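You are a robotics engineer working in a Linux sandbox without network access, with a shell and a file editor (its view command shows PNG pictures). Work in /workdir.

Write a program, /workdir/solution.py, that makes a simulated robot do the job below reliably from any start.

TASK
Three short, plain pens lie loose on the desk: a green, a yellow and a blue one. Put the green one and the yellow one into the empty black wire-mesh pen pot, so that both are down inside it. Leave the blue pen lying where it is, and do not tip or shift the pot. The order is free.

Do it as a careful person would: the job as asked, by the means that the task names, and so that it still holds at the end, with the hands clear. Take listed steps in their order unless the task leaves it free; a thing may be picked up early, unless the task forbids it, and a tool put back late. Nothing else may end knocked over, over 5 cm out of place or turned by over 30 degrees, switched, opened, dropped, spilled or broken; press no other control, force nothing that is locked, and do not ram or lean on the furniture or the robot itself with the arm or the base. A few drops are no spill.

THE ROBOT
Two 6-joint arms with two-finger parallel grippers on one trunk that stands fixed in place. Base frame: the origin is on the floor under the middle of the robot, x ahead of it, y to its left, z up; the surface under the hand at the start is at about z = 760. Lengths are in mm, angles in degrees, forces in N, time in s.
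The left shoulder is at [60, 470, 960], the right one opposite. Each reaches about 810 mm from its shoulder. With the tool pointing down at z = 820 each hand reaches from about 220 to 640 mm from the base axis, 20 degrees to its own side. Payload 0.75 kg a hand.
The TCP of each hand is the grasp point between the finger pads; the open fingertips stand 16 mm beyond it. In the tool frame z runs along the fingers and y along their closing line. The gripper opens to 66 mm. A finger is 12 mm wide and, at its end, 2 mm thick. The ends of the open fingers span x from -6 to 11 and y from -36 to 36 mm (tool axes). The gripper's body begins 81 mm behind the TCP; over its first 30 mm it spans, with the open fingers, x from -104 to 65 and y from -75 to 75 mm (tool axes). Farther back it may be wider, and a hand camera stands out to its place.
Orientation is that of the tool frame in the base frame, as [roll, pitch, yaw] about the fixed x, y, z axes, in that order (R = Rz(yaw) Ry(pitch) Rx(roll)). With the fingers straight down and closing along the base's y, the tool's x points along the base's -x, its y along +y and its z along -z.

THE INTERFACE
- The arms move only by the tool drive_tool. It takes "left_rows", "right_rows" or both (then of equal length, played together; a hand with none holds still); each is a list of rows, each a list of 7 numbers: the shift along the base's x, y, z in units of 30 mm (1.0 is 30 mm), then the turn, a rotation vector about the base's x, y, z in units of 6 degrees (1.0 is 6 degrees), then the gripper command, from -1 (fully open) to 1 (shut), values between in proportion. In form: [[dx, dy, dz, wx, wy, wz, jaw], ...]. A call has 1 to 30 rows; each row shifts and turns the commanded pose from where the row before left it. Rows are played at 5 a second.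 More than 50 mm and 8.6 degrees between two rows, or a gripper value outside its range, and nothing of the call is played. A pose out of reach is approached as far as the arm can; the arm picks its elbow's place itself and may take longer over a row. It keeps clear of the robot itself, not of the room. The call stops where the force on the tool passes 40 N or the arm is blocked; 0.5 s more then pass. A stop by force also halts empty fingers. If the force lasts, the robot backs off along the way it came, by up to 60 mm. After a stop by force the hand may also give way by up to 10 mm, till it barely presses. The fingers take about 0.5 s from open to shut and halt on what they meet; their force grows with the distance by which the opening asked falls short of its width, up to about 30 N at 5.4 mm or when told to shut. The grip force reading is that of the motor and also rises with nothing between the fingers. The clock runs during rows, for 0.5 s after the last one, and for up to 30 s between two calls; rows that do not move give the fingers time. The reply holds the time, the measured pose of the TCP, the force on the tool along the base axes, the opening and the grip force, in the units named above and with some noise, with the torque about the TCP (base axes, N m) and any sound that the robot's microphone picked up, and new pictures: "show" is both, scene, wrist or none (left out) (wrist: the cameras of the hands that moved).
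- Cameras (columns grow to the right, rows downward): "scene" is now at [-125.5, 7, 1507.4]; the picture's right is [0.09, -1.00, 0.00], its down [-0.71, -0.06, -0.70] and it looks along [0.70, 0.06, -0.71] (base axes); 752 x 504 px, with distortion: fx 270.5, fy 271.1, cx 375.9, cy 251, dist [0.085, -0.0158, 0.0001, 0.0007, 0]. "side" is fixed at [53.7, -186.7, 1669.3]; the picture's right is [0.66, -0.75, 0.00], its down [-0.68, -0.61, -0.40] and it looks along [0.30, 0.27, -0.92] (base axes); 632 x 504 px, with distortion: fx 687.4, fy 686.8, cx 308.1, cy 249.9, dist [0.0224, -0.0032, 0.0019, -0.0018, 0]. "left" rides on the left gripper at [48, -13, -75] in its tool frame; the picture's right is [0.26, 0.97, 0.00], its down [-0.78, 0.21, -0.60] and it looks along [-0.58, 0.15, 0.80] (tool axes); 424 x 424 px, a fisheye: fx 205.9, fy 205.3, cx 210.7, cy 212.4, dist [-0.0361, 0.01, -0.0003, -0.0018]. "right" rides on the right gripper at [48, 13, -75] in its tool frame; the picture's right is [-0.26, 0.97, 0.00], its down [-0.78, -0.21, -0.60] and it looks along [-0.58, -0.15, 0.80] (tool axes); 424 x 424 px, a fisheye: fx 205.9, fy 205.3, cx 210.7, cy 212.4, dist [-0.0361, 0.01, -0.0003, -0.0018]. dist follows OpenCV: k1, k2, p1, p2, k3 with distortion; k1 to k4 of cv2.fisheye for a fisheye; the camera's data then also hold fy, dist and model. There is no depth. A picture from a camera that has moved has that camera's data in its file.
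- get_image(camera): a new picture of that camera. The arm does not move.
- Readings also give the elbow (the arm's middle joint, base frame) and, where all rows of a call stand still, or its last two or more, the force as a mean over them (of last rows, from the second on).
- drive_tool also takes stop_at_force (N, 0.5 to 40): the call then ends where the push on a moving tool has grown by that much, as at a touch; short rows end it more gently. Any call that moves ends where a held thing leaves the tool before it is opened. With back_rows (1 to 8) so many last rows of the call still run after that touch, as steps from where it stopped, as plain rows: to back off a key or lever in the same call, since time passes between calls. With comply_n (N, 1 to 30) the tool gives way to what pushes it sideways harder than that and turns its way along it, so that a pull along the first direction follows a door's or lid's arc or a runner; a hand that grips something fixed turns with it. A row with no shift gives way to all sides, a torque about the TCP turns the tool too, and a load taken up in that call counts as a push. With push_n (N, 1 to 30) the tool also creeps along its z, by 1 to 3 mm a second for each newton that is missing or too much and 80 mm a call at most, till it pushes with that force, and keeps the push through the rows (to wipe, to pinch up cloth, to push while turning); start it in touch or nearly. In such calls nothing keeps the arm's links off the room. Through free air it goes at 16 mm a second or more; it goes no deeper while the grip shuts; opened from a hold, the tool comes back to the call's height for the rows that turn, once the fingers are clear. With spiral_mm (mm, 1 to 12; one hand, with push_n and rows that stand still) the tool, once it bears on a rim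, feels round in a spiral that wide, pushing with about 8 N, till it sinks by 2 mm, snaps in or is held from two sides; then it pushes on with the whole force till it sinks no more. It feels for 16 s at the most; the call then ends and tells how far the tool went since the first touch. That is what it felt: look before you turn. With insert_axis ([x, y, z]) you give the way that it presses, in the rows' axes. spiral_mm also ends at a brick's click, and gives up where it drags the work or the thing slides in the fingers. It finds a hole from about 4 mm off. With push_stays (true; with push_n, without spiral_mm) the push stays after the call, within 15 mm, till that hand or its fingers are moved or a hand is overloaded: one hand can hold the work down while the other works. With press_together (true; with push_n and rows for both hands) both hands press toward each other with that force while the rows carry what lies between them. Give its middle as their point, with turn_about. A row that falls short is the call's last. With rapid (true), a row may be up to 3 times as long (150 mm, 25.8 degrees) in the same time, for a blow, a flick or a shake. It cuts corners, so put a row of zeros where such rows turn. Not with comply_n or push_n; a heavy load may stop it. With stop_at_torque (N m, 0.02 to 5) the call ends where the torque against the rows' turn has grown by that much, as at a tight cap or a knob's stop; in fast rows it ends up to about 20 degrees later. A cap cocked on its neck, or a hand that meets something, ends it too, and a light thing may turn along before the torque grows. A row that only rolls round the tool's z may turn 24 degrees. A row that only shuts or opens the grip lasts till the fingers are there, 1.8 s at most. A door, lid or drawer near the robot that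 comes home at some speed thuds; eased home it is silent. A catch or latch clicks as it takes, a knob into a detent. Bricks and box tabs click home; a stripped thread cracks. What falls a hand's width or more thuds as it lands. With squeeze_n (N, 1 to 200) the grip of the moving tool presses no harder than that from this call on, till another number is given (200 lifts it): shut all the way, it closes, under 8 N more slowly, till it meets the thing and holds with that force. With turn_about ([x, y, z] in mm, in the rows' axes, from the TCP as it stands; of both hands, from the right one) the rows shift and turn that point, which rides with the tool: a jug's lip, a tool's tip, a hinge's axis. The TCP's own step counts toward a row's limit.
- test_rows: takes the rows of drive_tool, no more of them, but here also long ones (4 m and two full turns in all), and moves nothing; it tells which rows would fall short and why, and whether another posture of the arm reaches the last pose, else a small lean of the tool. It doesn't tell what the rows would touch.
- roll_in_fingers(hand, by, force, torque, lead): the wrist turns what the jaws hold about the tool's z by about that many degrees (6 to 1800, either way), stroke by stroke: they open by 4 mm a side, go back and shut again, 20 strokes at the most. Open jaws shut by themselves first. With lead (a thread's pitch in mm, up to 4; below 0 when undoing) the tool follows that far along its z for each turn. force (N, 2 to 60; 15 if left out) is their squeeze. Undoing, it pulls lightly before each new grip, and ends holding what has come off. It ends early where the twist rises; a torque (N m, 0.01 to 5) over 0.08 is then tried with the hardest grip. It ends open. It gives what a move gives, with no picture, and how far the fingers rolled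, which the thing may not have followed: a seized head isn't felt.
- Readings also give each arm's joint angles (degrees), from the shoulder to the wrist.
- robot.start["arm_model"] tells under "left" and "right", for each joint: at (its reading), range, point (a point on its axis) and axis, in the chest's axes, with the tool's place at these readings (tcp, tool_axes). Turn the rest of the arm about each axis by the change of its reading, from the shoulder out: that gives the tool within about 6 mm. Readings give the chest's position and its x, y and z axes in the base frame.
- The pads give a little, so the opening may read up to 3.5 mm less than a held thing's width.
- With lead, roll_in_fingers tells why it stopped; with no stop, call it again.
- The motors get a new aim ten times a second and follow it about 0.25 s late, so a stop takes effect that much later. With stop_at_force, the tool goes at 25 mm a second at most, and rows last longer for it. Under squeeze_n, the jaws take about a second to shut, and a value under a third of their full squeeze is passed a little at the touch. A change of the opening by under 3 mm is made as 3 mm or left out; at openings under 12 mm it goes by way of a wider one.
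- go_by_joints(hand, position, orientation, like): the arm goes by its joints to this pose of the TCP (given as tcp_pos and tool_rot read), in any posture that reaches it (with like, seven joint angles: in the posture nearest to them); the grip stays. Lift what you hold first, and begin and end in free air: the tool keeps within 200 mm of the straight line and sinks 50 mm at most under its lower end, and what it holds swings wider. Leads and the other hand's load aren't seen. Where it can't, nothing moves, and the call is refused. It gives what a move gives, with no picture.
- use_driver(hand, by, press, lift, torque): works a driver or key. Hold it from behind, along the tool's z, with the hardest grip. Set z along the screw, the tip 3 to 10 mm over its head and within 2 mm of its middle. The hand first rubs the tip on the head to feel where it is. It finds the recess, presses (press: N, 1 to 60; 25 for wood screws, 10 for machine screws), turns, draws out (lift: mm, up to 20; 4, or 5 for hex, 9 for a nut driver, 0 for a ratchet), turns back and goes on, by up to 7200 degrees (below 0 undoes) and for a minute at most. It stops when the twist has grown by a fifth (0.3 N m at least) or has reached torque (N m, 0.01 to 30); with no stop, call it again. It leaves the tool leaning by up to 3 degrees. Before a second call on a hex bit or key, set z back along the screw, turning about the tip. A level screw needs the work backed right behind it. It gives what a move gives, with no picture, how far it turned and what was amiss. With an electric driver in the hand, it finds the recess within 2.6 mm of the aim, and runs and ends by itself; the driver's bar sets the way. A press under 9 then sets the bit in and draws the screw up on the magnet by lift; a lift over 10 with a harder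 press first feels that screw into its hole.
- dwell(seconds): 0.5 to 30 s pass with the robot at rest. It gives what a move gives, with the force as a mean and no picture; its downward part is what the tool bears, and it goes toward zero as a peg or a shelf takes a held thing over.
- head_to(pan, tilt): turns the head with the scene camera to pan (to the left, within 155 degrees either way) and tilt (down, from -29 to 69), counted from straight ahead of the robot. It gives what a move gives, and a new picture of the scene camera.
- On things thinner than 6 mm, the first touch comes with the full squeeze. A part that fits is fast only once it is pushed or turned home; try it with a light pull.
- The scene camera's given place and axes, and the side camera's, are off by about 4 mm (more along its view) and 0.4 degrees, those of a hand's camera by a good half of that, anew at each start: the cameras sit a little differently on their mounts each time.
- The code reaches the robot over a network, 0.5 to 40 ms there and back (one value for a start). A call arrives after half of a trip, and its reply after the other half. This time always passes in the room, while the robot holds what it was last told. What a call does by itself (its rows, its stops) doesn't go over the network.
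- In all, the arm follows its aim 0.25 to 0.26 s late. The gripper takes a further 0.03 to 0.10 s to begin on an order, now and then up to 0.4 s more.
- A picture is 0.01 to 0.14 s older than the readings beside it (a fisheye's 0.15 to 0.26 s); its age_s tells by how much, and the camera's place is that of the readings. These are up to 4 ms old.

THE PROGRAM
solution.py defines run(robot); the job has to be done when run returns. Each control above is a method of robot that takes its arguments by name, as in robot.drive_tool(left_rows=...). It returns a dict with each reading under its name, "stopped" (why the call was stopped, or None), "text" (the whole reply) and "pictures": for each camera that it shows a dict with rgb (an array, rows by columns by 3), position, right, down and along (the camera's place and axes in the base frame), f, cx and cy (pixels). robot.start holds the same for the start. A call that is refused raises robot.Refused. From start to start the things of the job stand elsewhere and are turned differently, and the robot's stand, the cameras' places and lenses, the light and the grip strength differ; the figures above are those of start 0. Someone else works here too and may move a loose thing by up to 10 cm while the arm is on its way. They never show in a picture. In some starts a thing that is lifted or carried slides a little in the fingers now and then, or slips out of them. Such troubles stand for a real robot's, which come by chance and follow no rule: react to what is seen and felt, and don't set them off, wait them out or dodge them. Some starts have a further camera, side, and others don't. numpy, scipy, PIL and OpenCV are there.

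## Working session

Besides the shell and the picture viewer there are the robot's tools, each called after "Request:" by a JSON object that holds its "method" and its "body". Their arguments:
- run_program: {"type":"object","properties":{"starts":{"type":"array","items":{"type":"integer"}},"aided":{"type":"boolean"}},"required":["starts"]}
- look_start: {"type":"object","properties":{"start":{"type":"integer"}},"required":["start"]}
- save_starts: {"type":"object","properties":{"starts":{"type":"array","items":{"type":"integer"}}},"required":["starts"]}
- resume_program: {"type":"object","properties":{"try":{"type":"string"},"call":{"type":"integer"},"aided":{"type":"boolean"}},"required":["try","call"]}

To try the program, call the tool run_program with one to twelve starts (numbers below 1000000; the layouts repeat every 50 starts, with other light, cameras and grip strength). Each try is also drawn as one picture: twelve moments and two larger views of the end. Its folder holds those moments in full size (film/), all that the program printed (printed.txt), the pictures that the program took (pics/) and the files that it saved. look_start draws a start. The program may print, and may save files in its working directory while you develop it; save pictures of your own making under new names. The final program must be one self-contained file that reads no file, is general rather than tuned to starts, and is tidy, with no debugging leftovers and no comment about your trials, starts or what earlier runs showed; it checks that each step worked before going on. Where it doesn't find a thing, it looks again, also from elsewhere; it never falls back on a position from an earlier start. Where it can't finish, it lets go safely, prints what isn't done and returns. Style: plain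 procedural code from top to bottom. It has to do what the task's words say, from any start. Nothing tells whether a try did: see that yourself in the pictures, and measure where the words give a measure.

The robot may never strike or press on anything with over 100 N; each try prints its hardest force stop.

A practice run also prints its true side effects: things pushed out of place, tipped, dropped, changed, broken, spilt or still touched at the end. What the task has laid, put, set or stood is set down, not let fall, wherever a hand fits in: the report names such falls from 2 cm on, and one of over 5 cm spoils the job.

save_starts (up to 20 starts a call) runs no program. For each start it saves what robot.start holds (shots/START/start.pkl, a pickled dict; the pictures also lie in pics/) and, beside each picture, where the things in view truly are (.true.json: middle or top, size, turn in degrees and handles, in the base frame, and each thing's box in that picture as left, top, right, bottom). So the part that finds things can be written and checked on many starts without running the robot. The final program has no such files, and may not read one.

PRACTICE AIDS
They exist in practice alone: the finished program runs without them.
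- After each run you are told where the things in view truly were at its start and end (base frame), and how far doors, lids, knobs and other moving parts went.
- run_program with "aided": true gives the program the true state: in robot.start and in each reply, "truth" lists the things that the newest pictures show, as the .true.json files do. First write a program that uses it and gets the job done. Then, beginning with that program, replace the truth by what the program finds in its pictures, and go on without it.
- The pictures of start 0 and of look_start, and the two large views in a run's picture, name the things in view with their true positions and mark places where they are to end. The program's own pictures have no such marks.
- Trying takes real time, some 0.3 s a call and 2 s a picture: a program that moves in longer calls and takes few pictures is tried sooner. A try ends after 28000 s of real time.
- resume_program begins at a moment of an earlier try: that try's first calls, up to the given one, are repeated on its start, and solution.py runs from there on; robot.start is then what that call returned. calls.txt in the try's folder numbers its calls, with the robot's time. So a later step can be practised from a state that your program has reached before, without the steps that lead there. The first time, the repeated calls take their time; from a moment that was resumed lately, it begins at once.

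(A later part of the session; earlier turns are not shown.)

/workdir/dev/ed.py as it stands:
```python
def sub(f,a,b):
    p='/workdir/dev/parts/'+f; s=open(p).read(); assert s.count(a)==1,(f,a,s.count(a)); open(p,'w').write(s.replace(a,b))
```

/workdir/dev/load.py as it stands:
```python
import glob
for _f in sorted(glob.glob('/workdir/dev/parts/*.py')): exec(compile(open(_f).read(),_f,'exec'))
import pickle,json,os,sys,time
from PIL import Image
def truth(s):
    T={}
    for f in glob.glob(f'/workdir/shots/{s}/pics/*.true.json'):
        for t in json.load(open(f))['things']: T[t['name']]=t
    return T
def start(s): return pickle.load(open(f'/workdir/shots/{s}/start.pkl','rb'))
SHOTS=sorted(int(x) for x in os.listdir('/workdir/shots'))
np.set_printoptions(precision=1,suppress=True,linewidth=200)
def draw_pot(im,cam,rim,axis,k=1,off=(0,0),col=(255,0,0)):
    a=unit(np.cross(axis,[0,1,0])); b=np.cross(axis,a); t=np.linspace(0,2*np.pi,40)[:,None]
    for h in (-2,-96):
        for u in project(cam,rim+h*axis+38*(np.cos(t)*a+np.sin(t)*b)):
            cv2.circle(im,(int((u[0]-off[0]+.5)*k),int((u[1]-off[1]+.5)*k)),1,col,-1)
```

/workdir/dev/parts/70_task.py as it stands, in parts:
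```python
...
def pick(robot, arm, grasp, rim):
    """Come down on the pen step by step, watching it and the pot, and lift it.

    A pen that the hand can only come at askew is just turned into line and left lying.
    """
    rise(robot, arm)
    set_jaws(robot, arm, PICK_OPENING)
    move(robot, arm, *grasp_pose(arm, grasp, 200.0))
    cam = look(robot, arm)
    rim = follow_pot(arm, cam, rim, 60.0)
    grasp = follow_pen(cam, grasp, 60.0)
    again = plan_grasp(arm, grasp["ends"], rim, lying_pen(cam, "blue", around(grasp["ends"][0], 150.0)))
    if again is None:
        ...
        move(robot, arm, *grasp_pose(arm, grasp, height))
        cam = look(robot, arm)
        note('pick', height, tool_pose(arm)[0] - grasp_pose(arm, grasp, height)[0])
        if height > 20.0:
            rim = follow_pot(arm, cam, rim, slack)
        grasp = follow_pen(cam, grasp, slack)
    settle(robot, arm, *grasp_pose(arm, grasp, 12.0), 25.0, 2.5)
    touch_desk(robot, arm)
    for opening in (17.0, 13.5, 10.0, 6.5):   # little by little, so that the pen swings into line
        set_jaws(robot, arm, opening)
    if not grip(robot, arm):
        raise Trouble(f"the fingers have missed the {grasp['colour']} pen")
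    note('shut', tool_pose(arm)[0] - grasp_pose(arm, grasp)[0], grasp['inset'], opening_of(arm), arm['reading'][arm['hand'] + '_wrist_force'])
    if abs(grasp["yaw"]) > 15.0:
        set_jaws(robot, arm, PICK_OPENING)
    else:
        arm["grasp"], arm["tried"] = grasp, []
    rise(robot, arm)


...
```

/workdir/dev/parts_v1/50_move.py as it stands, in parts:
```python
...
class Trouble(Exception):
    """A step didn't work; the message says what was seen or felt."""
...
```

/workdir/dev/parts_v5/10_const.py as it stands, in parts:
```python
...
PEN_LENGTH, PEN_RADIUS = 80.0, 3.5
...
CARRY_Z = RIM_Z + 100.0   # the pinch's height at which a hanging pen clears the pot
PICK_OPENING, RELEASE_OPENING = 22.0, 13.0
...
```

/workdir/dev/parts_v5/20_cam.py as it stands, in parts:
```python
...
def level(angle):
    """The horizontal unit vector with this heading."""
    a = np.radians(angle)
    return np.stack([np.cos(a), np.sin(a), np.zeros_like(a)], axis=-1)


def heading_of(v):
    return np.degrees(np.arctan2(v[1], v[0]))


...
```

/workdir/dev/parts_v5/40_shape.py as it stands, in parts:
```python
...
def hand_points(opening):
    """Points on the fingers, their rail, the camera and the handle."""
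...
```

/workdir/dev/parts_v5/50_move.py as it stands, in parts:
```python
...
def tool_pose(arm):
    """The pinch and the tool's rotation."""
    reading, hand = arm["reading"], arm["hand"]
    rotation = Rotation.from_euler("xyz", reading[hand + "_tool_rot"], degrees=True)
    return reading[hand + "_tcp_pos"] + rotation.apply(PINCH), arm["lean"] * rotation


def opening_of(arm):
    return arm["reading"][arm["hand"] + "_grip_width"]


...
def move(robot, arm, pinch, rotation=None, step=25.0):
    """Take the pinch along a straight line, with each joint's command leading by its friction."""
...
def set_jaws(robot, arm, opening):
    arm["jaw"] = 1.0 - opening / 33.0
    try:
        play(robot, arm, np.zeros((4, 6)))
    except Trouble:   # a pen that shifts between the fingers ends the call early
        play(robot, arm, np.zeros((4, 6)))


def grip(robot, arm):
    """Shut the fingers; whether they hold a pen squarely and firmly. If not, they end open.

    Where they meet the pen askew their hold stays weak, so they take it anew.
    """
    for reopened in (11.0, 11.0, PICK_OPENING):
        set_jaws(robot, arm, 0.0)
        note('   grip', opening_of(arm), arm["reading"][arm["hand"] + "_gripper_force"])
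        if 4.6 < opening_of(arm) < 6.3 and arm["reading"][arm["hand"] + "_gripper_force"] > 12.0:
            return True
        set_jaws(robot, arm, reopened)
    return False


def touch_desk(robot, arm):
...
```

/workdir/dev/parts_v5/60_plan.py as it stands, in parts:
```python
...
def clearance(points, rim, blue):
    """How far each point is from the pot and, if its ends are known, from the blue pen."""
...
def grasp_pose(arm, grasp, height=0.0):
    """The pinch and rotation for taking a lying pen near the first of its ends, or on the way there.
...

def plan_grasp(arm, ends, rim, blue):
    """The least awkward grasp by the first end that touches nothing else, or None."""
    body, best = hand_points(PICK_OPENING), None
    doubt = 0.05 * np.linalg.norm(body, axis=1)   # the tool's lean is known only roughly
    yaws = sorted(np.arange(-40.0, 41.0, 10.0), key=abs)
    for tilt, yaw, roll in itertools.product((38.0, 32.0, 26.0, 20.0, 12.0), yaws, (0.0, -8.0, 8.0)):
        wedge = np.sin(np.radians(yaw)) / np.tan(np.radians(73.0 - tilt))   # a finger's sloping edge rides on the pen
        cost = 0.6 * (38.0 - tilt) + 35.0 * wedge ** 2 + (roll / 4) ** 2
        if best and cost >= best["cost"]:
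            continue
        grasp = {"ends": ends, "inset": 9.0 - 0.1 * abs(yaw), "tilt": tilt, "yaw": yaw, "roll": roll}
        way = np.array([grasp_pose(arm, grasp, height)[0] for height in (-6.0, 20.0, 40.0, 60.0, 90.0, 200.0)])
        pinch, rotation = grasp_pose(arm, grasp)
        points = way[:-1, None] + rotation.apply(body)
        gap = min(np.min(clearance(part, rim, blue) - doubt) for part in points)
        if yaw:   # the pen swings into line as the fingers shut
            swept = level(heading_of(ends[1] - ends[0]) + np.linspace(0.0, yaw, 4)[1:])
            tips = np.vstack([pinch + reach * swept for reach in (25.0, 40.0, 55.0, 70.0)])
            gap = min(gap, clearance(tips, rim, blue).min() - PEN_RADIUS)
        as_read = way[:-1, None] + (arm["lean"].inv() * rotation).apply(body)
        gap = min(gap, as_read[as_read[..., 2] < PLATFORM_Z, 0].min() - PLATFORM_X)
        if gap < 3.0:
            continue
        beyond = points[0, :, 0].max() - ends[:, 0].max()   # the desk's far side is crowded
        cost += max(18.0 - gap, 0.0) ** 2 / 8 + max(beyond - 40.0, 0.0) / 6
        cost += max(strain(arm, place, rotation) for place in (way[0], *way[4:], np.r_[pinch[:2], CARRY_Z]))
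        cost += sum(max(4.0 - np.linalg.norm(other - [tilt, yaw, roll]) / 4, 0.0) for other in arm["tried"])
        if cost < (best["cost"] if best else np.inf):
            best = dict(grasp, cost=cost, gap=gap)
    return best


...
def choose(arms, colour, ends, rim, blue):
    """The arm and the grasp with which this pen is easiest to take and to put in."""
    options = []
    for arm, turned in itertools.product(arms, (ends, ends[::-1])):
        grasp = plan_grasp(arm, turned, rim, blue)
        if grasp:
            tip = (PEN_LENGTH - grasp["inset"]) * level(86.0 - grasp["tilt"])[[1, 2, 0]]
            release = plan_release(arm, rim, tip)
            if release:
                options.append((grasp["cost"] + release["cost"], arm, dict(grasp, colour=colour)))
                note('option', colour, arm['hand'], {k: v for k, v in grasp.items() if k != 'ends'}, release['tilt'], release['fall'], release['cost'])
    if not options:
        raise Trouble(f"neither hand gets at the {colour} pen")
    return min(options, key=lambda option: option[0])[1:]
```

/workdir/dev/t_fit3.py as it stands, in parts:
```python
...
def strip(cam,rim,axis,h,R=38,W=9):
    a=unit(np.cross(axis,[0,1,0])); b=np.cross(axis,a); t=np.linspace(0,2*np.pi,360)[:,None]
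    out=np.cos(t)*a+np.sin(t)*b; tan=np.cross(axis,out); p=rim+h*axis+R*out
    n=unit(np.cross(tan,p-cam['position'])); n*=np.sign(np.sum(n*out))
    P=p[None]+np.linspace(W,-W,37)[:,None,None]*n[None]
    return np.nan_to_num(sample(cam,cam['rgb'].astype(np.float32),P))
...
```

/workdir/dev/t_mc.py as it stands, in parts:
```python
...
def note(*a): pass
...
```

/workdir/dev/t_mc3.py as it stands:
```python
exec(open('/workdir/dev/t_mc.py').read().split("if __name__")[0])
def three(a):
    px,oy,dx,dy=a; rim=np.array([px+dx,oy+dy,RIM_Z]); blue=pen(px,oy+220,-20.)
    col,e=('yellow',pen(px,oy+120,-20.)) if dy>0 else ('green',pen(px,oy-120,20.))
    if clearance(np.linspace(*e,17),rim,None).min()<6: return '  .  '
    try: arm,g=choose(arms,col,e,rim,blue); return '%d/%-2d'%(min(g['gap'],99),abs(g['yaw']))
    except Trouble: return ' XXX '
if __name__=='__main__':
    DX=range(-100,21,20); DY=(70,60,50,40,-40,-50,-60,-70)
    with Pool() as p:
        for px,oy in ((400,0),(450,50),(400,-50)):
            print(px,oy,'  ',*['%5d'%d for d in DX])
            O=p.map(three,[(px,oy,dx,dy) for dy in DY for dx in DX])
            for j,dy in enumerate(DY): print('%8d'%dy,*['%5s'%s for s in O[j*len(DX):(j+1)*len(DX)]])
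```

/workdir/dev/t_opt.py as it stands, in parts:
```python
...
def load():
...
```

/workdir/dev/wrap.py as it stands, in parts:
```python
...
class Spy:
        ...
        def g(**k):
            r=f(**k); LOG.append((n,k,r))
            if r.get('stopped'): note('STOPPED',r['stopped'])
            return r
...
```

```bash
cd /workdir && rm -rf dev/parts_v5 && cp -r dev/parts dev/parts_v5 && cat > /tmp/e.py <<'EOF'
exec(open('dev/ed.py').read())
sub('50_move.py','''    """Shut the fingers; whether they hold a pen squarely and firmly. If not, they end open.

    Where they meet the pen askew their hold stays weak, so they take it anew.
    """
''','''    """Shut the fingers; whether they hold a pen squarely and firmly.

    A weak hold is taken anew. Empty fingers stay shut, so as not to shove a pen beside them.
    """
''')
sub('50_move.py','''            return True
        set_jaws(robot, arm, reopened)
''','''            return True
        if opening_of(arm) < 1.5:
            break
        set_jaws(robot, arm, reopened)
''')
sub('60_plan.py','''def plan_grasp(arm, ends, rim, blue):
    """The least awkward grasp by the first end that touches nothing else, or None."""
    body, best = hand_points(PICK_OPENING), None
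    doubt = 0.05 * np.linalg.norm(body, axis=1)   # the tool's lean is known only roughly
    yaws = sorted(np.arange(-40.0, 41.0, 10.0), key=abs)
''','''def is_askew(yaw):
    """Whether the hand stands too much across a pen to take it."""
    return abs(yaw) > 15.0


def sweep_of(grasp):
    """The step with which a hand that stands askew draws the pen's end over to its own side."""
    near, far = grasp["ends"]
    return 32.0 * level(heading_of(far - near) - 90.0 * np.sign(grasp["yaw"]))


def plan_grasp(arm, ends, rim, blue):
    """The least awkward way to get at a pen's first end without touching anything else, or None."""
    body, best = hand_points(PICK_OPENING), None
    doubt = 0.05 * np.linalg.norm(body, axis=1)   # the tool's lean is known only roughly
    yaws = sorted(np.arange(-50.0, 51.0, 10.0), key=abs)
''')
sub('60_plan.py','''        cost = 0.6 * (38.0 - tilt) + 35.0 * wedge ** 2 + (roll / 4) ** 2
''','''        cost = (6.0 if is_askew(yaw) else 0.6 * (38.0 - tilt)) + 20.0 * wedge ** 2 + (roll / 4) ** 2
''')
sub('60_plan.py','''        grasp = {"ends": ends, "inset": 9.0 - 0.1 * abs(yaw), "tilt": tilt, "yaw": yaw, "roll": roll}
        way = np.array([grasp_pose(arm, grasp, height)[0] for height in (-6.0, 20.0, 40.0, 60.0, 90.0, 200.0)])
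        pinch, rotation = grasp_pose(arm, grasp)
        points = way[:-1, None] + rotation.apply(body)
        gap = min(np.min(clearance(part, rim, blue) - doubt) for part in points)
        if yaw:   # the pen swings into line as the fingers shut
            swept = level(heading_of(ends[1] - ends[0]) + np.linspace(0.0, yaw, 4)[1:])
            tips = np.vstack([pinch + reach * swept for reach in (25.0, 40.0, 55.0, 70.0)])
            gap = min(gap, clearance(tips, rim, blue).min() - PEN_RADIUS)
        as_read = way[:-1, None] + (arm["lean"].inv() * rotation).apply(body)
''','''        grasp = {"ends": ends, "inset": 13.0 if is_askew(yaw) else 9.0, "tilt": tilt, "yaw": yaw, "roll": roll}
        way = np.array([grasp_pose(arm, grasp, height)[0] for height in (200.0, 90.0, 60.0, 40.0, 20.0, -6.0)])
        pinch, rotation = grasp_pose(arm, grasp)
        if is_askew(yaw):
            way = np.vstack([way, pinch + sweep_of(grasp)])
            moved = np.linspace(*ends, 7) + sweep_of(grasp)
        else:   # the pen swings into line as the fingers shut
            moved = pinch + np.linspace(25.0, 70.0, 4)[:, None] * level(heading_of(ends[1] - ends[0]) + yaw)
        points = way[1:, None] + rotation.apply(body)
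        gap = min(np.min(clearance(part, rim, blue) - doubt) for part in points)
        if yaw:
            gap = min(gap, clearance(moved, rim, blue).min() - PEN_RADIUS)
        as_read = way[1:, None] + (arm["lean"].inv() * rotation).apply(body)
''')
sub('60_plan.py','''        beyond = points[0, :, 0].max() - ends[:, 0].max()   # the desk's far side is crowded
''','''        beyond = points[-1, :, 0].max() - ends[:, 0].max()   # the desk's far side is crowded
''')
sub('60_plan.py','''(way[0], *way[4:], np.r_[pinch[:2], CARRY_Z]))
''','''(*way[:2], *way[5:], np.r_[way[-1, :2], CARRY_Z]))
''')
sub('60_plan.py','''            tip = (PEN_LENGTH - grasp["inset"]) * level(86.0 - grasp["tilt"])[[1, 2, 0]]
''','''            tilt = 38.0 if is_askew(grasp["yaw"]) else grasp["tilt"]
            tip = (PEN_LENGTH - 9.0) * level(86.0 - tilt)[[1, 2, 0]]
''')
sub('70_task.py','''    A pen that the hand can only come at askew is just turned into line and left lying.
''','''    A pen that the hand can only come at askew is just drawn aside and left lying.
''')
sub('70_task.py','''    for opening in (17.0, 13.5, 10.0, 6.5):   # little by little, so that the pen swings into line
        set_jaws(robot, arm, opening)
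    if not grip(robot, arm):
        raise Trouble(f"the fingers have missed the {grasp['colour']} pen")
    note('shut', tool_pose(arm)[0] - grasp_pose(arm, grasp)[0], grasp['inset'], opening_of(arm), arm['reading'][arm['hand'] + '_wrist_force'])
    if abs(grasp["yaw"]) > 15.0:
        set_jaws(robot, arm, PICK_OPENING)
    else:
        arm["grasp"], arm["tried"] = grasp, []
''','''    if is_askew(grasp["yaw"]):
        move(robot, arm, tool_pose(arm)[0] + sweep_of(grasp), step=4.0)
        note('swept', tool_pose(arm)[0] - grasp_pose(arm, grasp)[0] - sweep_of(grasp), arm['reading'][arm['hand'] + '_wrist_force'])
    else:
        for opening in (17.0, 13.5, 10.0, 6.5):   # little by little, so that the pen swings into line
            set_jaws(robot, arm, opening)
        if not grip(robot, arm):
            raise Trouble(f"the fingers have missed the {grasp['colour']} pen")
        note('shut', tool_pose(arm)[0] - grasp_pose(arm, grasp)[0], grasp['inset'], opening_of(arm), arm['reading'][arm['hand'] + '_wrist_force'])
        arm["grasp"], arm["tried"] = grasp, []
''')
EOF
python3 /tmp/e.py && sh dev/build.sh && sed -i "s|return '%d/%-2d'%(min(g\['gap'\],99),abs(g\['yaw'\]))|return '%d/%d/%d/%d'%(min(g['gap'],99),g['tilt'],abs(g['yaw']),abs(g['roll']))|; s/%5d/%11d/; s/%5s/%11s/" dev/t_mc3.py && time python3 dev/t_mc3.py && python3 dev/t_mc.py 300
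```

```text
400 0           -100         -80         -60         -40         -20           0          20
      70  16/32/50/8  14/32/50/8   8/38/40/8   3/38/40/8   5/38/50/0   7/38/10/8         .  
      60  18/26/50/8  16/26/50/8  13/32/40/8  13/38/40/8    8/38/0/8  15/38/10/8   24/38/0/0
      50  12/20/50/0  13/20/50/0  19/26/40/8   9/38/10/0   11/38/0/0   18/38/0/0   24/38/0/0
      40  22/20/50/0  20/20/50/0  20/20/40/8  19/38/10/0   20/38/0/0   24/38/0/0   24/38/0/0
     -40  22/20/50/0  20/20/50/0  20/20/40/8  19/38/10/0   20/38/0/0   24/38/0/0   24/38/0/0
     -50  12/20/50/0  13/20/50/0  19/26/40/8   9/38/10/0   11/38/0/0   18/38/0/0   24/38/0/0
     -60  18/26/50/8  16/26/50/8  13/32/40/8  13/38/40/8    8/38/0/8  15/38/10/8   24/38/0/0
     -70  16/32/50/8  14/32/50/8   8/38/40/8   3/38/40/8   5/38/50/0   7/38/10/8         .  
450 50           -100         -80         -60         -40         -20           0          20
      70  16/32/50/8  14/32/50/8   8/38/40/8   3/38/40/8   3/38/40/0   7/38/10/8         .  
      60  18/26/50/8  16/26/50/8  13/32/40/8  12/38/30/8  11/38/30/8  15/38/10/8   24/38/0/0
      50  21/26/50/0  13/20/50/0  19/26/40/8  18/32/30/8   11/38/0/0   18/38/0/0   31/38/0/0
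      40  22/20/50/0  20/20/50/0  16/26/40/0    8/38/0/0   20/38/0/0   27/38/0/0   38/38/0/0
     -40  22/20/50/0  20/20/50/0  16/26/40/0  19/38/10/0   20/38/0/0   27/38/0/0   38/38/0/0
     -50  21/26/50/0  13/20/50/0  19/26/40/8   9/38/10/0   11/38/0/0   18/38/0/0   31/38/0/0
     -60  18/26/50/8  16/26/50/8  13/32/40/8  12/38/30/8    8/38/0/8  15/38/10/8   24/38/0/0
     -70  16/32/50/8  14/32/50/8   8/38/40/8   3/38/40/8   5/38/50/0    8/38/0/8         .  
400 -50           -100         -80         -60         -40         -20           0          20
      70  16/32/50/8  14/32/50/8   8/38/40/8   3/38/40/8   5/38/50/0    8/38/0/8         .  
      60  18/26/50/8  16/26/50/8  13/32/40/8  13/38/40/8    8/38/0/8   17/38/0/8   24/38/0/0
      50  21/26/50/0  13/20/50/0  19/26/40/8   9/38/10/0  13/38/10/0   18/38/0/0   24/38/0/0
      40  22/20/50/0  20/20/50/0   8/38/10/0  19/38/10/0   20/38/0/0   24/38/0/0   24/38/0/0
     -40  22/20/50/0  20/20/50/0  20/20/40/8    8/38/0/0   20/38/0/0   24/38/0/0   24/38/0/0
     -50  12/20/50/0  13/20/50/0  19/26/40/8  18/32/30/8   11/38/0/0   18/38/0/0   24/38/0/0
     -60  18/26/50/8  16/26/50/8  13/32/40/8   8/32/30/8  13/38/40/8  15/38/10/8   24/38/0/0
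     -70  16/32/50/8  17/12/50/8  14/20/50/8   3/38/40/8   5/38/50/0   7/38/10/8         .  
13 of 300 infeasible; skewed 156 gap<8 14
10 pot [346.  96.] pen [283.  91.] 49 gap 5.0 blue 192.0
11 pot [385. -36.] pen [414.   3.] 154 gap 8.0 blue 144.0
13 pot [433.  94.] pen [502. 130.] 161 gap 19.0 blue 113.0
28 pot [437.  37.] pen [484.  52.] 119 gap 8.0 blue 119.0
56 pot [367.  12.] pen [443.  27.] 34 gap 5.0 blue 156.0
74 pot [388. -25.] pen [270. -76.] 9 gap 52.0 blue 271.0
80 pot [357. -33.] pen [278. -53.] 30 gap 7.0 blue 237.0
120 pot [368.  17.] pen [491.  43.] 170 gap 51.0 blue 108.0
159 pot [396.  31.] pen [477.  26.] 138 gap 17.0 blue 206.0
192 pot [400. -19.] pen [455. -32.] 54 gap 12.0 blue 254.0
267 pot [370.  45.] pen [323.  34.] 95 gap 7.0 blue 183.0
283 pot [361. -56.] pen [330. -88.] 142 gap 5.0 blue 270.0
296 pot [400. -33.] pen [467.  50.] 6 gap 44.0 blue 151.0
real	1m4.626s
user	2m5.170s
sys	0m0.878s
```

```bash
cd /workdir && cat > /tmp/e.py <<'EOF'
exec(open('dev/ed.py').read())
sub('60_plan.py','''        grasp = {"ends": ends, "inset": 13.0 if is_askew(yaw) else 9.0, "tilt": tilt, "yaw": yaw, "roll": roll}
''','''        inset = 11.0 + abs(yaw) / 4 if is_askew(yaw) else 9.0
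        grasp = {"ends": ends, "inset": inset, "tilt": tilt, "yaw": yaw, "roll": roll}
''')
EOF
python3 /tmp/e.py && sh dev/build.sh && time python3 dev/t_mc3.py && python3 dev/t_mc.py 300
```

```text
400 0           -100         -80         -60         -40         -20           0          20
      70  26/12/50/8  13/12/50/8   7/32/50/8   3/38/50/8        XXX    7/38/10/8         .  
      60  18/26/50/8  17/32/50/0  12/26/50/8  12/38/40/8    8/38/0/8  15/38/10/8   24/38/0/0
      50  18/26/50/0  17/26/50/0  15/20/50/8   9/38/10/0   11/38/0/0   18/38/0/0   24/38/0/0
      40  20/20/50/0  18/20/50/0  16/20/40/8  19/38/10/0   20/38/0/0   24/38/0/0   24/38/0/0
     -40  20/20/50/0  18/20/50/0  16/20/40/8  19/38/10/0   20/38/0/0   24/38/0/0   24/38/0/0
     -50  18/26/50/0  17/26/50/0  15/20/50/8   9/38/10/0   11/38/0/0   18/38/0/0   24/38/0/0
     -60  18/26/50/8  17/32/50/0  12/26/50/8  12/38/40/8    8/38/0/8  15/38/10/8   24/38/0/0
     -70  26/12/50/8  13/12/50/8  12/38/50/8   3/38/50/8        XXX    7/38/10/8         .  
450 50           -100         -80         -60         -40         -20           0          20
      70  15/32/50/8  11/32/50/8   7/32/50/8   3/38/50/8        XXX    7/38/10/8         .  
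      60  18/26/50/8  17/32/50/0  12/26/50/8  11/38/30/8   9/38/30/8  15/38/10/8   24/38/0/0
      50  18/26/50/0  17/26/50/0  15/20/50/8  16/32/30/8   11/38/0/0   18/38/0/0   31/38/0/0
      40  20/20/50/0  18/20/50/0  17/26/40/0    8/38/0/0   20/38/0/0   27/38/0/0   38/38/0/0
     -40  20/20/50/0  18/20/50/0  17/26/40/0  19/38/10/0   20/38/0/0   27/38/0/0   38/38/0/0
     -50  18/26/50/0  17/26/50/0  15/20/50/8   9/38/10/0   11/38/0/0   18/38/0/0   31/38/0/0
     -60  18/26/50/8  17/32/50/0  12/26/50/8  11/38/30/8    8/38/0/8  15/38/10/8   24/38/0/0
     -70  15/32/50/8  11/32/50/8  12/38/50/8   3/38/50/8        XXX     8/38/0/8         .  
400 -50           -100         -80         -60         -40         -20           0          20
      70  15/32/50/8  11/32/50/8   7/32/50/8   3/38/50/8        XXX     8/38/0/8         .  
      60  18/26/50/8  17/32/50/0  12/26/50/8   6/38/10/8    8/38/0/8   17/38/0/8   24/38/0/0
      50  18/26/50/0  17/26/50/0  15/20/50/8   9/38/10/0  13/38/10/0   18/38/0/0   24/38/0/0
      40  20/20/50/0  18/20/50/0  17/26/40/0  19/38/10/0   20/38/0/0   24/38/0/0   24/38/0/0
     -40  20/20/50/0  18/20/50/0  16/20/40/8    8/38/0/0   20/38/0/0   24/38/0/0   24/38/0/0
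     -50  18/26/50/0  17/26/50/0  15/20/50/8  16/32/30/8   11/38/0/0   18/38/0/0   24/38/0/0
     -60  18/26/50/8  17/32/50/0  12/26/50/8  12/38/40/8   3/38/10/8  15/38/10/8   24/38/0/0
     -70  27/12/50/0  13/12/50/0  17/26/50/8  10/32/50/8        XXX    7/38/10/8         .  
13 of 300 infeasible; skewed 155 gap<8 11
10 pot [346.  96.] pen [283.  91.] 49 gap 5.0 blue 192.0
11 pot [385. -36.] pen [414.   3.] 154 gap 8.0 blue 144.0
13 pot [433.  94.] pen [502. 130.] 161 gap 19.0 blue 113.0
28 pot [437.  37.] pen [484.  52.] 119 gap 8.0 blue 119.0
56 pot [367.  12.] pen [443.  27.] 34 gap 5.0 blue 156.0
74 pot [388. -25.] pen [270. -76.] 9 gap 52.0 blue 271.0
80 pot [357. -33.] pen [278. -53.] 30 gap 7.0 blue 237.0
120 pot [368.  17.] pen [491.  43.] 170 gap 51.0 blue 108.0
159 pot [396.  31.] pen [477.  26.] 138 gap 17.0 blue 206.0
192 pot [400. -19.] pen [455. -32.] 54 gap 12.0 blue 254.0
267 pot [370.  45.] pen [323.  34.] 95 gap 7.0 blue 183.0
283 pot [361. -56.] pen [330. -88.] 142 gap 5.0 blue 270.0
296 pot [400. -33.] pen [467.  50.] 6 gap 44.0 blue 151.0
real	1m4.216s
user	2m4.928s
sys	0m1.033s
```

Request:
{"method": "run_program", "body": {"starts": [302,155,67,163], "aided": true}}

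```text
start 302: the program ran to its end; ended at 309 s after 165 calls; force stops 0; side effects: none; picture: runs/031_start302/film.png
truly, at the start (base frame, mm): green mini pen middle [450.0, -120.0, 763.0], turned -70.0 degrees; pen pot middle [387.0, 57.0, 809.0], turned 92.0 degrees; yellow mini pen middle [450.0, 120.0, 763.0], turned -110.0 degrees; blue mini pen middle [450.0, 220.0, 763.0], turned -110.0 degrees; floral pocket mirror middle [591.0, -145.0, 765.0], turned -130.0 degrees; cream note card middle [590.0, 190.0, 761.0], turned -90.0 degrees; paste brush middle [373.0, 400.0, 765.0], turned -90.0 degrees; lemon print bag clip lever middle [627.0, -268.0, 781.0], turned to -0.0 degrees (shut 0.0, open 20.0); order pad middle [635.0, 40.0, 764.0], turned -86.0 degrees; ink pad lid middle [584.0, 380.0, 775.0], turned to -0.0 degrees (shut 0.0, open 178.0); paper flower middle [640.0, 285.0, 760.0], turned -80.0 degrees; ink pad middle [584.0, 380.0, 767.0], turned -90.0 degrees
truly, at the end (base frame, mm): green mini pen middle [391.0, 77.0, 803.0], turned 171.0 degrees; pen pot middle [387.0, 57.0, 809.0], turned 92.0 degrees; yellow mini pen middle [387.0, 57.0, 783.0], turned 177.0 degrees; paste brush middle [373.0, 400.0, 765.0], turned -90.0 degrees; blue mini pen middle [450.0, 220.0, 763.0], turned -110.0 degrees; ink pad lid middle [584.0, 380.0, 775.0], turned to -0.0 degrees (shut 0.0, open 178.0); ink pad middle [584.0, 380.0, 767.0], turned -90.0 degrees; lemon print bag clip lever middle [627.0, -268.0, 781.0], turned to -0.0 degrees (shut 0.0, open 20.0); grey floral bag clip lever middle [620.0, -232.0, 781.0], turned to -0.0 degrees (shut 0.0, open 20.0); rubber stamp middle [600.0, 490.0, 799.0], turned -90.0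 degrees; cream note card middle [590.0, 190.0, 761.0], turned -90.0 degrees; lilac crystal pen middle [655.0, -352.0, 774.0], turned 85.0 degrees; floral pocket mirror middle [591.0, -145.0, 765.0], turned -130.0 degrees; paper flower middle [640.0, 285.0, 760.0], turned -80.0 degrees; white pencil middle [675.0, -363.0, 774.0], turned 83.0 degrees; teal highlighter middle [679.0, -320.0, 776.0], turned 82.0 degrees
truly, parts that move: lemon print bag clip lever turns from 0 (shut) to 20 (open) degrees: -0 at the start, -0 to -0 on the way, -0 at the end; ink pad lid turns from 0 (shut) to 178 (open) degrees: -0 at the start, -0 to -0 on the way, -0 at the end; correction tape supply reel turns from 0 (shut) to 360 (open) degrees: -0 at the start, -0 to -0 on the way, -0 at the end; grey floral bag clip lever turns from 0 (shut) to 20 (open) degrees: -0 at the start, -0 to -0 on the way, -0 at the end; top left drawer cabinet drawer slides from 0 (shut) to 315 (open) mm: 0 at the start, 0 to 0 on the way, 0 at the end
Done: the green and the yellow pen are in the pot.

start 155: the program ran to its end; ended at 306 s after 162 calls; force stops 0; side effects: none; picture: runs/031_start155/film.png
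truly, at the start (base frame, mm): green mini pen middle [450.0, -70.0, 763.0], turned -70.0 degrees; pen pot middle [399.0, 99.0, 809.0], turned 75.0 degrees; yellow mini pen middle [450.0, 170.0, 763.0], turned -110.0 degrees; blue mini pen middle [450.0, 270.0, 763.0], turned -110.0 degrees; floral pocket mirror middle [591.0, -95.0, 765.0], turned -130.0 degrees; paste brush middle [373.0, 450.0, 765.0], turned -90.0 degrees; grey floral bag clip lever middle [620.0, -182.0, 781.0], turned to -0.0 degrees (shut 0.0, open 20.0); grey floral bag clip middle [622.0, -180.0, 775.0], turned -55.0 degrees; cream note card middle [590.0, 240.0, 761.0], turned -90.0 degrees
truly, at the end (base frame, mm): green mini pen middle [407.0, 124.0, 804.0], turned 138.0 degrees; pen pot middle [399.0, 99.0, 809.0], turned 75.0 degrees; yellow mini pen middle [399.0, 99.0, 783.0], turned 51.0 degrees; paste brush middle [373.0, 450.0, 765.0], turned -90.0 degrees; blue mini pen middle [450.0, 270.0, 763.0], turned -110.0 degrees; ink pad lid middle [584.0, 430.0, 775.0], turned to -0.0 degrees (shut 0.0, open 178.0); ink pad middle [584.0, 430.0, 767.0], turned -90.0 degrees; cream note card middle [590.0, 240.0, 761.0], turned -90.0 degrees; long marker cap middle [621.0, -318.0, 775.0], turned 83.0 degrees; lemon print bag clip lever middle [627.0, -218.0, 781.0], turned to -0.0 degrees (shut 0.0, open 20.0); lemon print bag clip middle [630.0, -217.0, 775.0], turned -69.0 degrees; paper flower middle [640.0, 335.0, 760.0], turned -80.0 degrees; grey floral bag clip lever middle [620.0, -182.0, 781.0], turned to -0.0 degrees (shut 0.0, open 20.0); grey floral bag clip middle [622.0, -180.0, 775.0], turned -55.0 degrees; lilac crystal pen middle [655.0, -302.0, 774.0], turned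 85.0 degrees; rubber stamp middle [600.0, 540.0, 799.0], turned -90.0 degrees
truly, parts that move: grey floral bag clip lever turns from 0 (shut) to 20 (open) degrees: -0 at the start, -0 to -0 on the way, -0 at the end; ink pad lid turns from 0 (shut) to 178 (open) degrees: -0 at the start, -0 to -0 on the way, -0 at the end; lemon print bag clip lever turns from 0 (shut) to 20 (open) degrees: -0 at the start, -0 to -0 on the way, -0 at the end; top left drawer cabinet drawer slides from 0 (shut) to 315 (open) mm: 0 at the start, 0 to 0 on the way, 0 at the end
Done: the green and the yellow pen are in the pot.

start 67: the program ran to its end; ended at 254 s after 139 calls; force stops 0; side effects: none; picture: runs/031_start67/film.png
truly, at the start (base frame, mm): green mini pen middle [450.0, -70.0, 763.0], turned -70.0 degrees; pen pot middle [387.0, 5.0, 809.0], turned 21.0 degrees; yellow mini pen middle [450.0, 170.0, 763.0], turned -110.0 degrees; blue mini pen middle [450.0, 270.0, 763.0], turned -110.0 degrees; cream note card middle [590.0, 240.0, 761.0], turned -90.0 degrees; paste brush middle [373.0, 450.0, 765.0], turned -90.0 degrees; order pad middle [635.0, 90.0, 764.0], turned -86.0 degrees; ink pad lid middle [584.0, 430.0, 775.0], turned to -0.0 degrees (shut 0.0, open 178.0); paper flower middle [640.0, 335.0, 760.0], turned -80.0 degrees; ink pad middle [584.0, 430.0, 767.0], turned -90.0 degrees; green note card middle [690.0, 240.0, 761.0], turned -90.0 degrees; floral pocket mirror middle [591.0, -95.0, 765.0], turned -130.0 degrees
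truly, at the end (base frame, mm): green mini pen middle [381.0, 12.0, 786.0], turned -113.0 degrees; pen pot middle [387.0, 5.0, 809.0], turned 21.0 degrees; yellow mini pen middle [390.0, 7.0, 785.0], turned 25.0 degrees; paste brush middle [373.0, 450.0, 765.0], turned -90.0 degrees; blue mini pen middle [450.0, 270.0, 763.0], turned -110.0 degrees; ink pad lid middle [584.0, 430.0, 775.0], turned to -0.0 degrees (shut 0.0, open 178.0); ink pad middle [584.0, 430.0, 767.0], turned -90.0 degrees; cream note card middle [590.0, 240.0, 761.0], turned -90.0 degrees; long marker cap middle [621.0, -318.0, 775.0], turned 83.0 degrees; lemon print bag clip lever middle [627.0, -218.0, 781.0], turned to -0.0 degrees (shut 0.0, open 20.0); paper flower middle [640.0, 335.0, 760.0], turned -80.0 degrees; lemon print bag clip middle [630.0, -217.0, 775.0], turned -69.0 degrees; grey floral bag clip lever middle [620.0, -182.0, 781.0], turned to -0.0 degrees (shut 0.0, open 20.0); grey floral bag clip middle [622.0, -180.0, 775.0], turned -55.0 degrees; lilac crystal pen middle [655.0, -302.0, 774.0], turned 85.0 degrees; rubber stamp middle [600.0, 540.0, 799.0], turned -90.0 degrees
truly, parts that move: ink pad lid turns from 0 (shut) to 178 (open) degrees: -0 at the start, -0 to -0 on the way, -0 at the end; lemon print bag clip lever turns from 0 (shut) to 20 (open) degrees: -0 at the start, -0 to -0 on the way, -0 at the end; grey floral bag clip lever turns from 0 (shut) to 20 (open) degrees: -0 at the start, -0 to -0 on the way, -0 at the end; correction tape supply reel turns from 0 (shut) to 360 (open) degrees: -0 at the start, -0 to -0 on the way, -0 at the end; top left drawer cabinet drawer slides from 0 (shut) to 315 (open) mm: 0 at the start, 0 to 0 on the way,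 0 at the end
Done: the green and the yellow pen are in the pot.

start 163: the program ran to its end; ended at 302 s after 162 calls; force stops 0; side effects: none; picture: runs/031_start163/film.png
truly, at the start (base frame, mm): green mini pen middle [400.0, -170.0, 763.0], turned -70.0 degrees; pen pot middle [320.0, -90.0, 809.0], turned 48.0 degrees; yellow mini pen middle [400.0, 70.0, 763.0], turned -110.0 degrees; floral pocket mirror middle [541.0, -195.0, 765.0], turned -130.0 degrees; grey floral bag clip lever middle [569.0, -282.0, 781.0], turned to -0.0 degrees (shut 0.0, open 20.0); blue mini pen middle [400.0, 170.0, 763.0], turned -110.0 degrees; lemon print bag clip lever middle [577.0, -318.0, 781.0], turned to -0.0 degrees (shut 0.0, open 20.0); lemon print bag clip middle [580.0, -317.0, 775.0], turned -69.0 degrees; long marker cap middle [571.0, -418.0, 775.0], turned 83.0 degrees; floral click pen middle [616.0, -356.0, 774.0], turned 85.0 degrees; teal highlighter middle [629.0, -371.0, 776.0], turned 82.0 degrees; mint sticky note pad middle [654.0, -267.0, 774.0], turned -85.0 degrees; correction tape supply reel middle [641.0, -334.0, 775.0], turned to -0.0 degrees (shut 0.0, open 360.0); flower charm middle [668.0, -273.0, 785.0], turned -90.0 degrees; lilac crystal pen middle [605.0, -402.0, 774.0], turned 85.0 degrees; cream note card middle [540.0, 140.0, 761.0], turned -90.0 degrees
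truly, at the end (base frame, mm): green mini pen middle [312.0, -87.0, 786.0], turned 100.0 degrees; pen pot middle [320.0, -90.0, 809.0], turned 48.0 degrees; yellow mini pen middle [319.0, -90.0, 784.0], turned 15.0 degrees; paste brush middle [323.0, 350.0, 765.0], turned -90.0 degrees; blue mini pen middle [400.0, 170.0, 763.0], turned -110.0 degrees; ink pad lid middle [534.0, 330.0, 775.0], turned to -0.0 degrees (shut 0.0, open 178.0); ink pad middle [534.0, 330.0, 767.0], turned -90.0 degrees; grey floral bag clip lever middle [569.0, -282.0, 781.0], turned to -0.0 degrees (shut 0.0, open 20.0); lemon print bag clip lever middle [577.0, -318.0, 781.0], turned to -0.0 degrees (shut 0.0, open 20.0); lemon print bag clip middle [580.0, -317.0, 775.0], turned -69.0 degrees; rubber stamp middle [550.0, 440.0, 799.0], turned -90.0 degrees; long marker cap middle [571.0, -418.0, 775.0], turned 83.0 degrees; floral pocket mirror middle [541.0, -195.0, 765.0], turned -130.0 degrees; lilac crystal pen middle [605.0, -402.0, 774.0], turned 85.0 degrees; teal highlighter middle [629.0, -371.0, 776.0], turned 82.0 degrees; floral click pen middle [616.0, -356.0, 774.0], turned 85.0 degrees
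truly, parts that move: grey floral bag clip lever turns from 0 (shut) to 20 (open) degrees: -0 at the start, -0 to -0 on the way, -0 at the end; lemon print bag clip lever turns from 0 (shut) to 20 (open) degrees: -0 at the start, -0 to -0 on the way, -0 at the end; correction tape supply reel turns from 0 (shut) to 360 (open) degrees: -0 at the start, -0 to -0 on the way, -0 at the end; ink pad lid turns from 0 (shut) to 178 (open) degrees: -0 at the start, -0 to -0 on the way, -0 at the end
Done: the green and the yellow pen are in the pot.
```

```bash
cd /workdir && python3 dev/summ.py 031; for s in 302 155 67 163; do echo == $s; grep -n "^again\|swept\|eased\|ROUND\|TROUBLE" runs/031_start$s/notes.txt | cut -c1-160; done; cat > dev/t_sw2.py <<'EOF'
exec(open('/workdir/dev/load.py').read())
import glob
for run in sys.argv[1:]:
  for d in sorted(glob.glob(f'/workdir/runs/{run}*')):
    L=pickle.load(open(d+'/log.pkl','rb')); g=None; T={}; P0=None; sw=None
    def pen():
        t=T[g['colour']+' mini pen']; a=t['yaw']+90; c=np.array(t['centre'][:2]); u=level(a)[:2]
        return '(%d,%d)-(%d,%d) %d'%(*(c-40*u),*(c+40*u),a)
    for n,k,r in L:
        if n=='note':
            if k[0]=='again': g=k[1]; P0=pen()
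            if str(k[0]).strip()=='eased': ez=k[1]
            if k[0]=='swept': sw=k
            if k[0]=='ROUND' and sw: print(d[-12:],'t%d y%d r%d gap%d'%(g['tilt'],g['yaw'],g['roll'],g['gap']),P0,'->',pen(),'ez',ez[2].round(1),'miss',sw[1],'F',sw[2]); sw=None
        else:
            for t in r.get('truth') or []: T[t['name']]=t
EOF
python3 dev/t_sw2.py 031
```

```text
031_start67 pot(387,5) d0.0 gIN yIN blue d0 | w5.2 rel15/6 w5.0 rel15/6
031_start155 pot(399,99) d0.0 gIN yIN blue d0 | w5.4 rel40/15 w5.1 rel15/9
031_start163 pot(320,-90) d0.0 gIN yIN blue d0 | w5.3 rel25/13 w5.3 rel15/7
031_start302 pot(387,57) d0.0 gIN yIN blue d0 | w5.4 rel30/8 w5.4 rel15/7
== 302
3:ROUND 0
14:again inset=9.0 tilt=38.0 yaw=0.0 roll=0.0 cost=0.63 gap=64.02 colour=green
29:   eased [ 415.2 -130.3  762.6] (-6.8 -6.0 8.1)
46:ROUND 1
57:again inset=23.5 tilt=26.0 yaw=-50.0 roll=-8.0 cost=21.3 gap=15.03 colour=yellow
72:   eased [433.2 120.4 764.7] (5.8 -2.7 5.4)
73:swept [-2.7 -4.2  0.9] (9.9 -10.5 -5.9)
74:ROUND 2
85:again inset=16.0 tilt=20.0 yaw=-20.0 roll=0.0 cost=9.04 gap=14.3 colour=yellow
100:   eased [436.8 139.7 766.4] (1.7 3.1 9.6)
101:swept [-2.8 -4.7  2.5] (-14.6 6.8 6.2)
102:ROUND 3
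113:again inset=9.0 tilt=32.0 yaw=-10.0 roll=0.0 cost=10.03 gap=11.35 colour=yellow
128:   eased [445.3 162.2 762.5] (-4.8 4.6 6.5)
145:ROUND 4
== 155
3:ROUND 0
15:again inset=9.0 tilt=38.0 yaw=0.0 roll=0.0 cost=0.0 gap=57.64 colour=green
31:   eased [409.1 -69.5 762.5] (-3.3 -5.8 5.5)
48:ROUND 1
60:again inset=18.5 tilt=32.0 yaw=-30.0 roll=-8.0 cost=16.7 gap=17.19 colour=yellow
73:   eased [437.8 185.2 769. ] (-8.9 8.5 9.8)
74:swept [ 1.2 -1.9  5.9] (9.9 -6.5 -9.2)
75:ROUND 2
86:again inset=16.0 tilt=20.0 yaw=-20.0 roll=0.0 cost=7.35 gap=17.55 colour=yellow
100:   eased [440.2 199.4 767.4] (2.1 -0.3 5.5)
101:swept [ 0.9 -1.4  4.8] (-1.3 1.1 3.7)
102:ROUND 3
113:again inset=9.0 tilt=32.0 yaw=0.0 roll=0.0 cost=6.29 gap=13.36 colour=yellow
127:   eased [455.2 223.7 767.2] (-7.0 3.5 6.3)
144:ROUND 4
== 67
3:ROUND 0
14:again inset=21.0 tilt=26.0 yaw=40.0 roll=0.0 cost=15.7 gap=13.52 colour=green
29:   eased [431.3 -75.9 763.3] (2.9 0.6 7.0)
30:swept [-0.6  2.   0.2] (11.3 10.5 -6.6)
31:ROUND 1
43:again inset=9.0 tilt=38.0 yaw=10.0 roll=0.0 cost=1.23 gap=64.17 colour=yellow
58:   eased [417.3 169.3 764.6] (-8.7 7.5 8.6)
75:ROUND 2
86:again inset=9.0 tilt=38.0 yaw=-10.0 roll=-8.0 cost=5.98 gap=16.73 colour=green
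100:   eased [ 436.7 -103.4  766.5] (-5.1 -7.5 6.7)
117:ROUND 3
== 163
3:ROUND 0
15:again inset=23.5 tilt=20.0 yaw=50.0 roll=0.0 cost=12.71 gap=18.21 colour=green
29:   eased [ 391.1 -175.   767.5] (1.2 -0.5 3.5)
30:swept [-1.3  0.4  1.9] (8.7 7.0 -9.1)
31:ROUND 1
44:again inset=9.0 tilt=38.0 yaw=0.0 roll=0.0 cost=0.04 gap=17.42 colour=yellow
58:   eased [377.2  71.7 766. ] (-3.6 7.5 5.8)
75:ROUND 2
87:again inset=16.0 tilt=20.0 yaw=20.0 roll=0.0 cost=7.69 gap=36.18 colour=green
101:   eased [ 392.2 -203.2  765.7] (-0.1 -0.6 8.4)
102:swept [-0.3  2.4  1.9] (-10.0 -2.7 6.9)
103:ROUND 3
114:again inset=9.0 tilt=38.0 yaw=0.0 roll=0.0 cost=0.0 gap=86.07 colour=green
129:   eased [ 403.9 -228.6  760.8] (-4.7 -3.0 3.6)
146:ROUND 4
031_start155 t32 y-30 r-8 gap17 (412,183)-(487,156) -20 -> (423,206)-(486,157) -37 ez 769.0 miss [ 1.2 -1.9  5.9] F [9.9, -6.5, -9.2]
031_start155 t20 y-20 r0 gap17 (423,206)-(486,157) -37 -> (440,222)-(485,157) -55 ez 767.4 miss [ 0.9 -1.4  4.8] F [-1.3, 1.1, 3.7]
031_start163 t20 y50 r0 gap18 (362,-183)-(437,-156) 20 -> (378,-213)-(435,-158) 44 ez 767.5 miss [-1.3  0.4  1.9] F [8.7, 7.0, -9.1]
031_start163 t20 y20 r0 gap36 (378,-213)-(435,-158) 44 -> (400,-229)-(433,-156) 66 ez 765.7 miss [-0.3  2.4  1.9] F [-10.0, -2.7, 6.9]
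031_start302 t26 y-50 r-8 gap15 (412,133)-(487,106) -20 -> (426,160)-(487,107) -41 ez 764.7 miss [-2.7 -4.2  0.9] F [9.9, -10.5, -5.9]
031_start302 t20 y-20 r0 gap14 (426,160)-(487,107) -41 -> (445,175)-(485,106) -60 ez 766.4 miss [-2.8 -4.7  2.5] F [-14.6, 6.8, 6.2]
/031_start67 t26 y40 r0 gap13 (412,-83)-(487,-56) 20 -> (427,-111)-(486,-56) 43 ez 763.3 miss [-0.6  2.   0.2] F [11.3, 10.5, -6.6]
```

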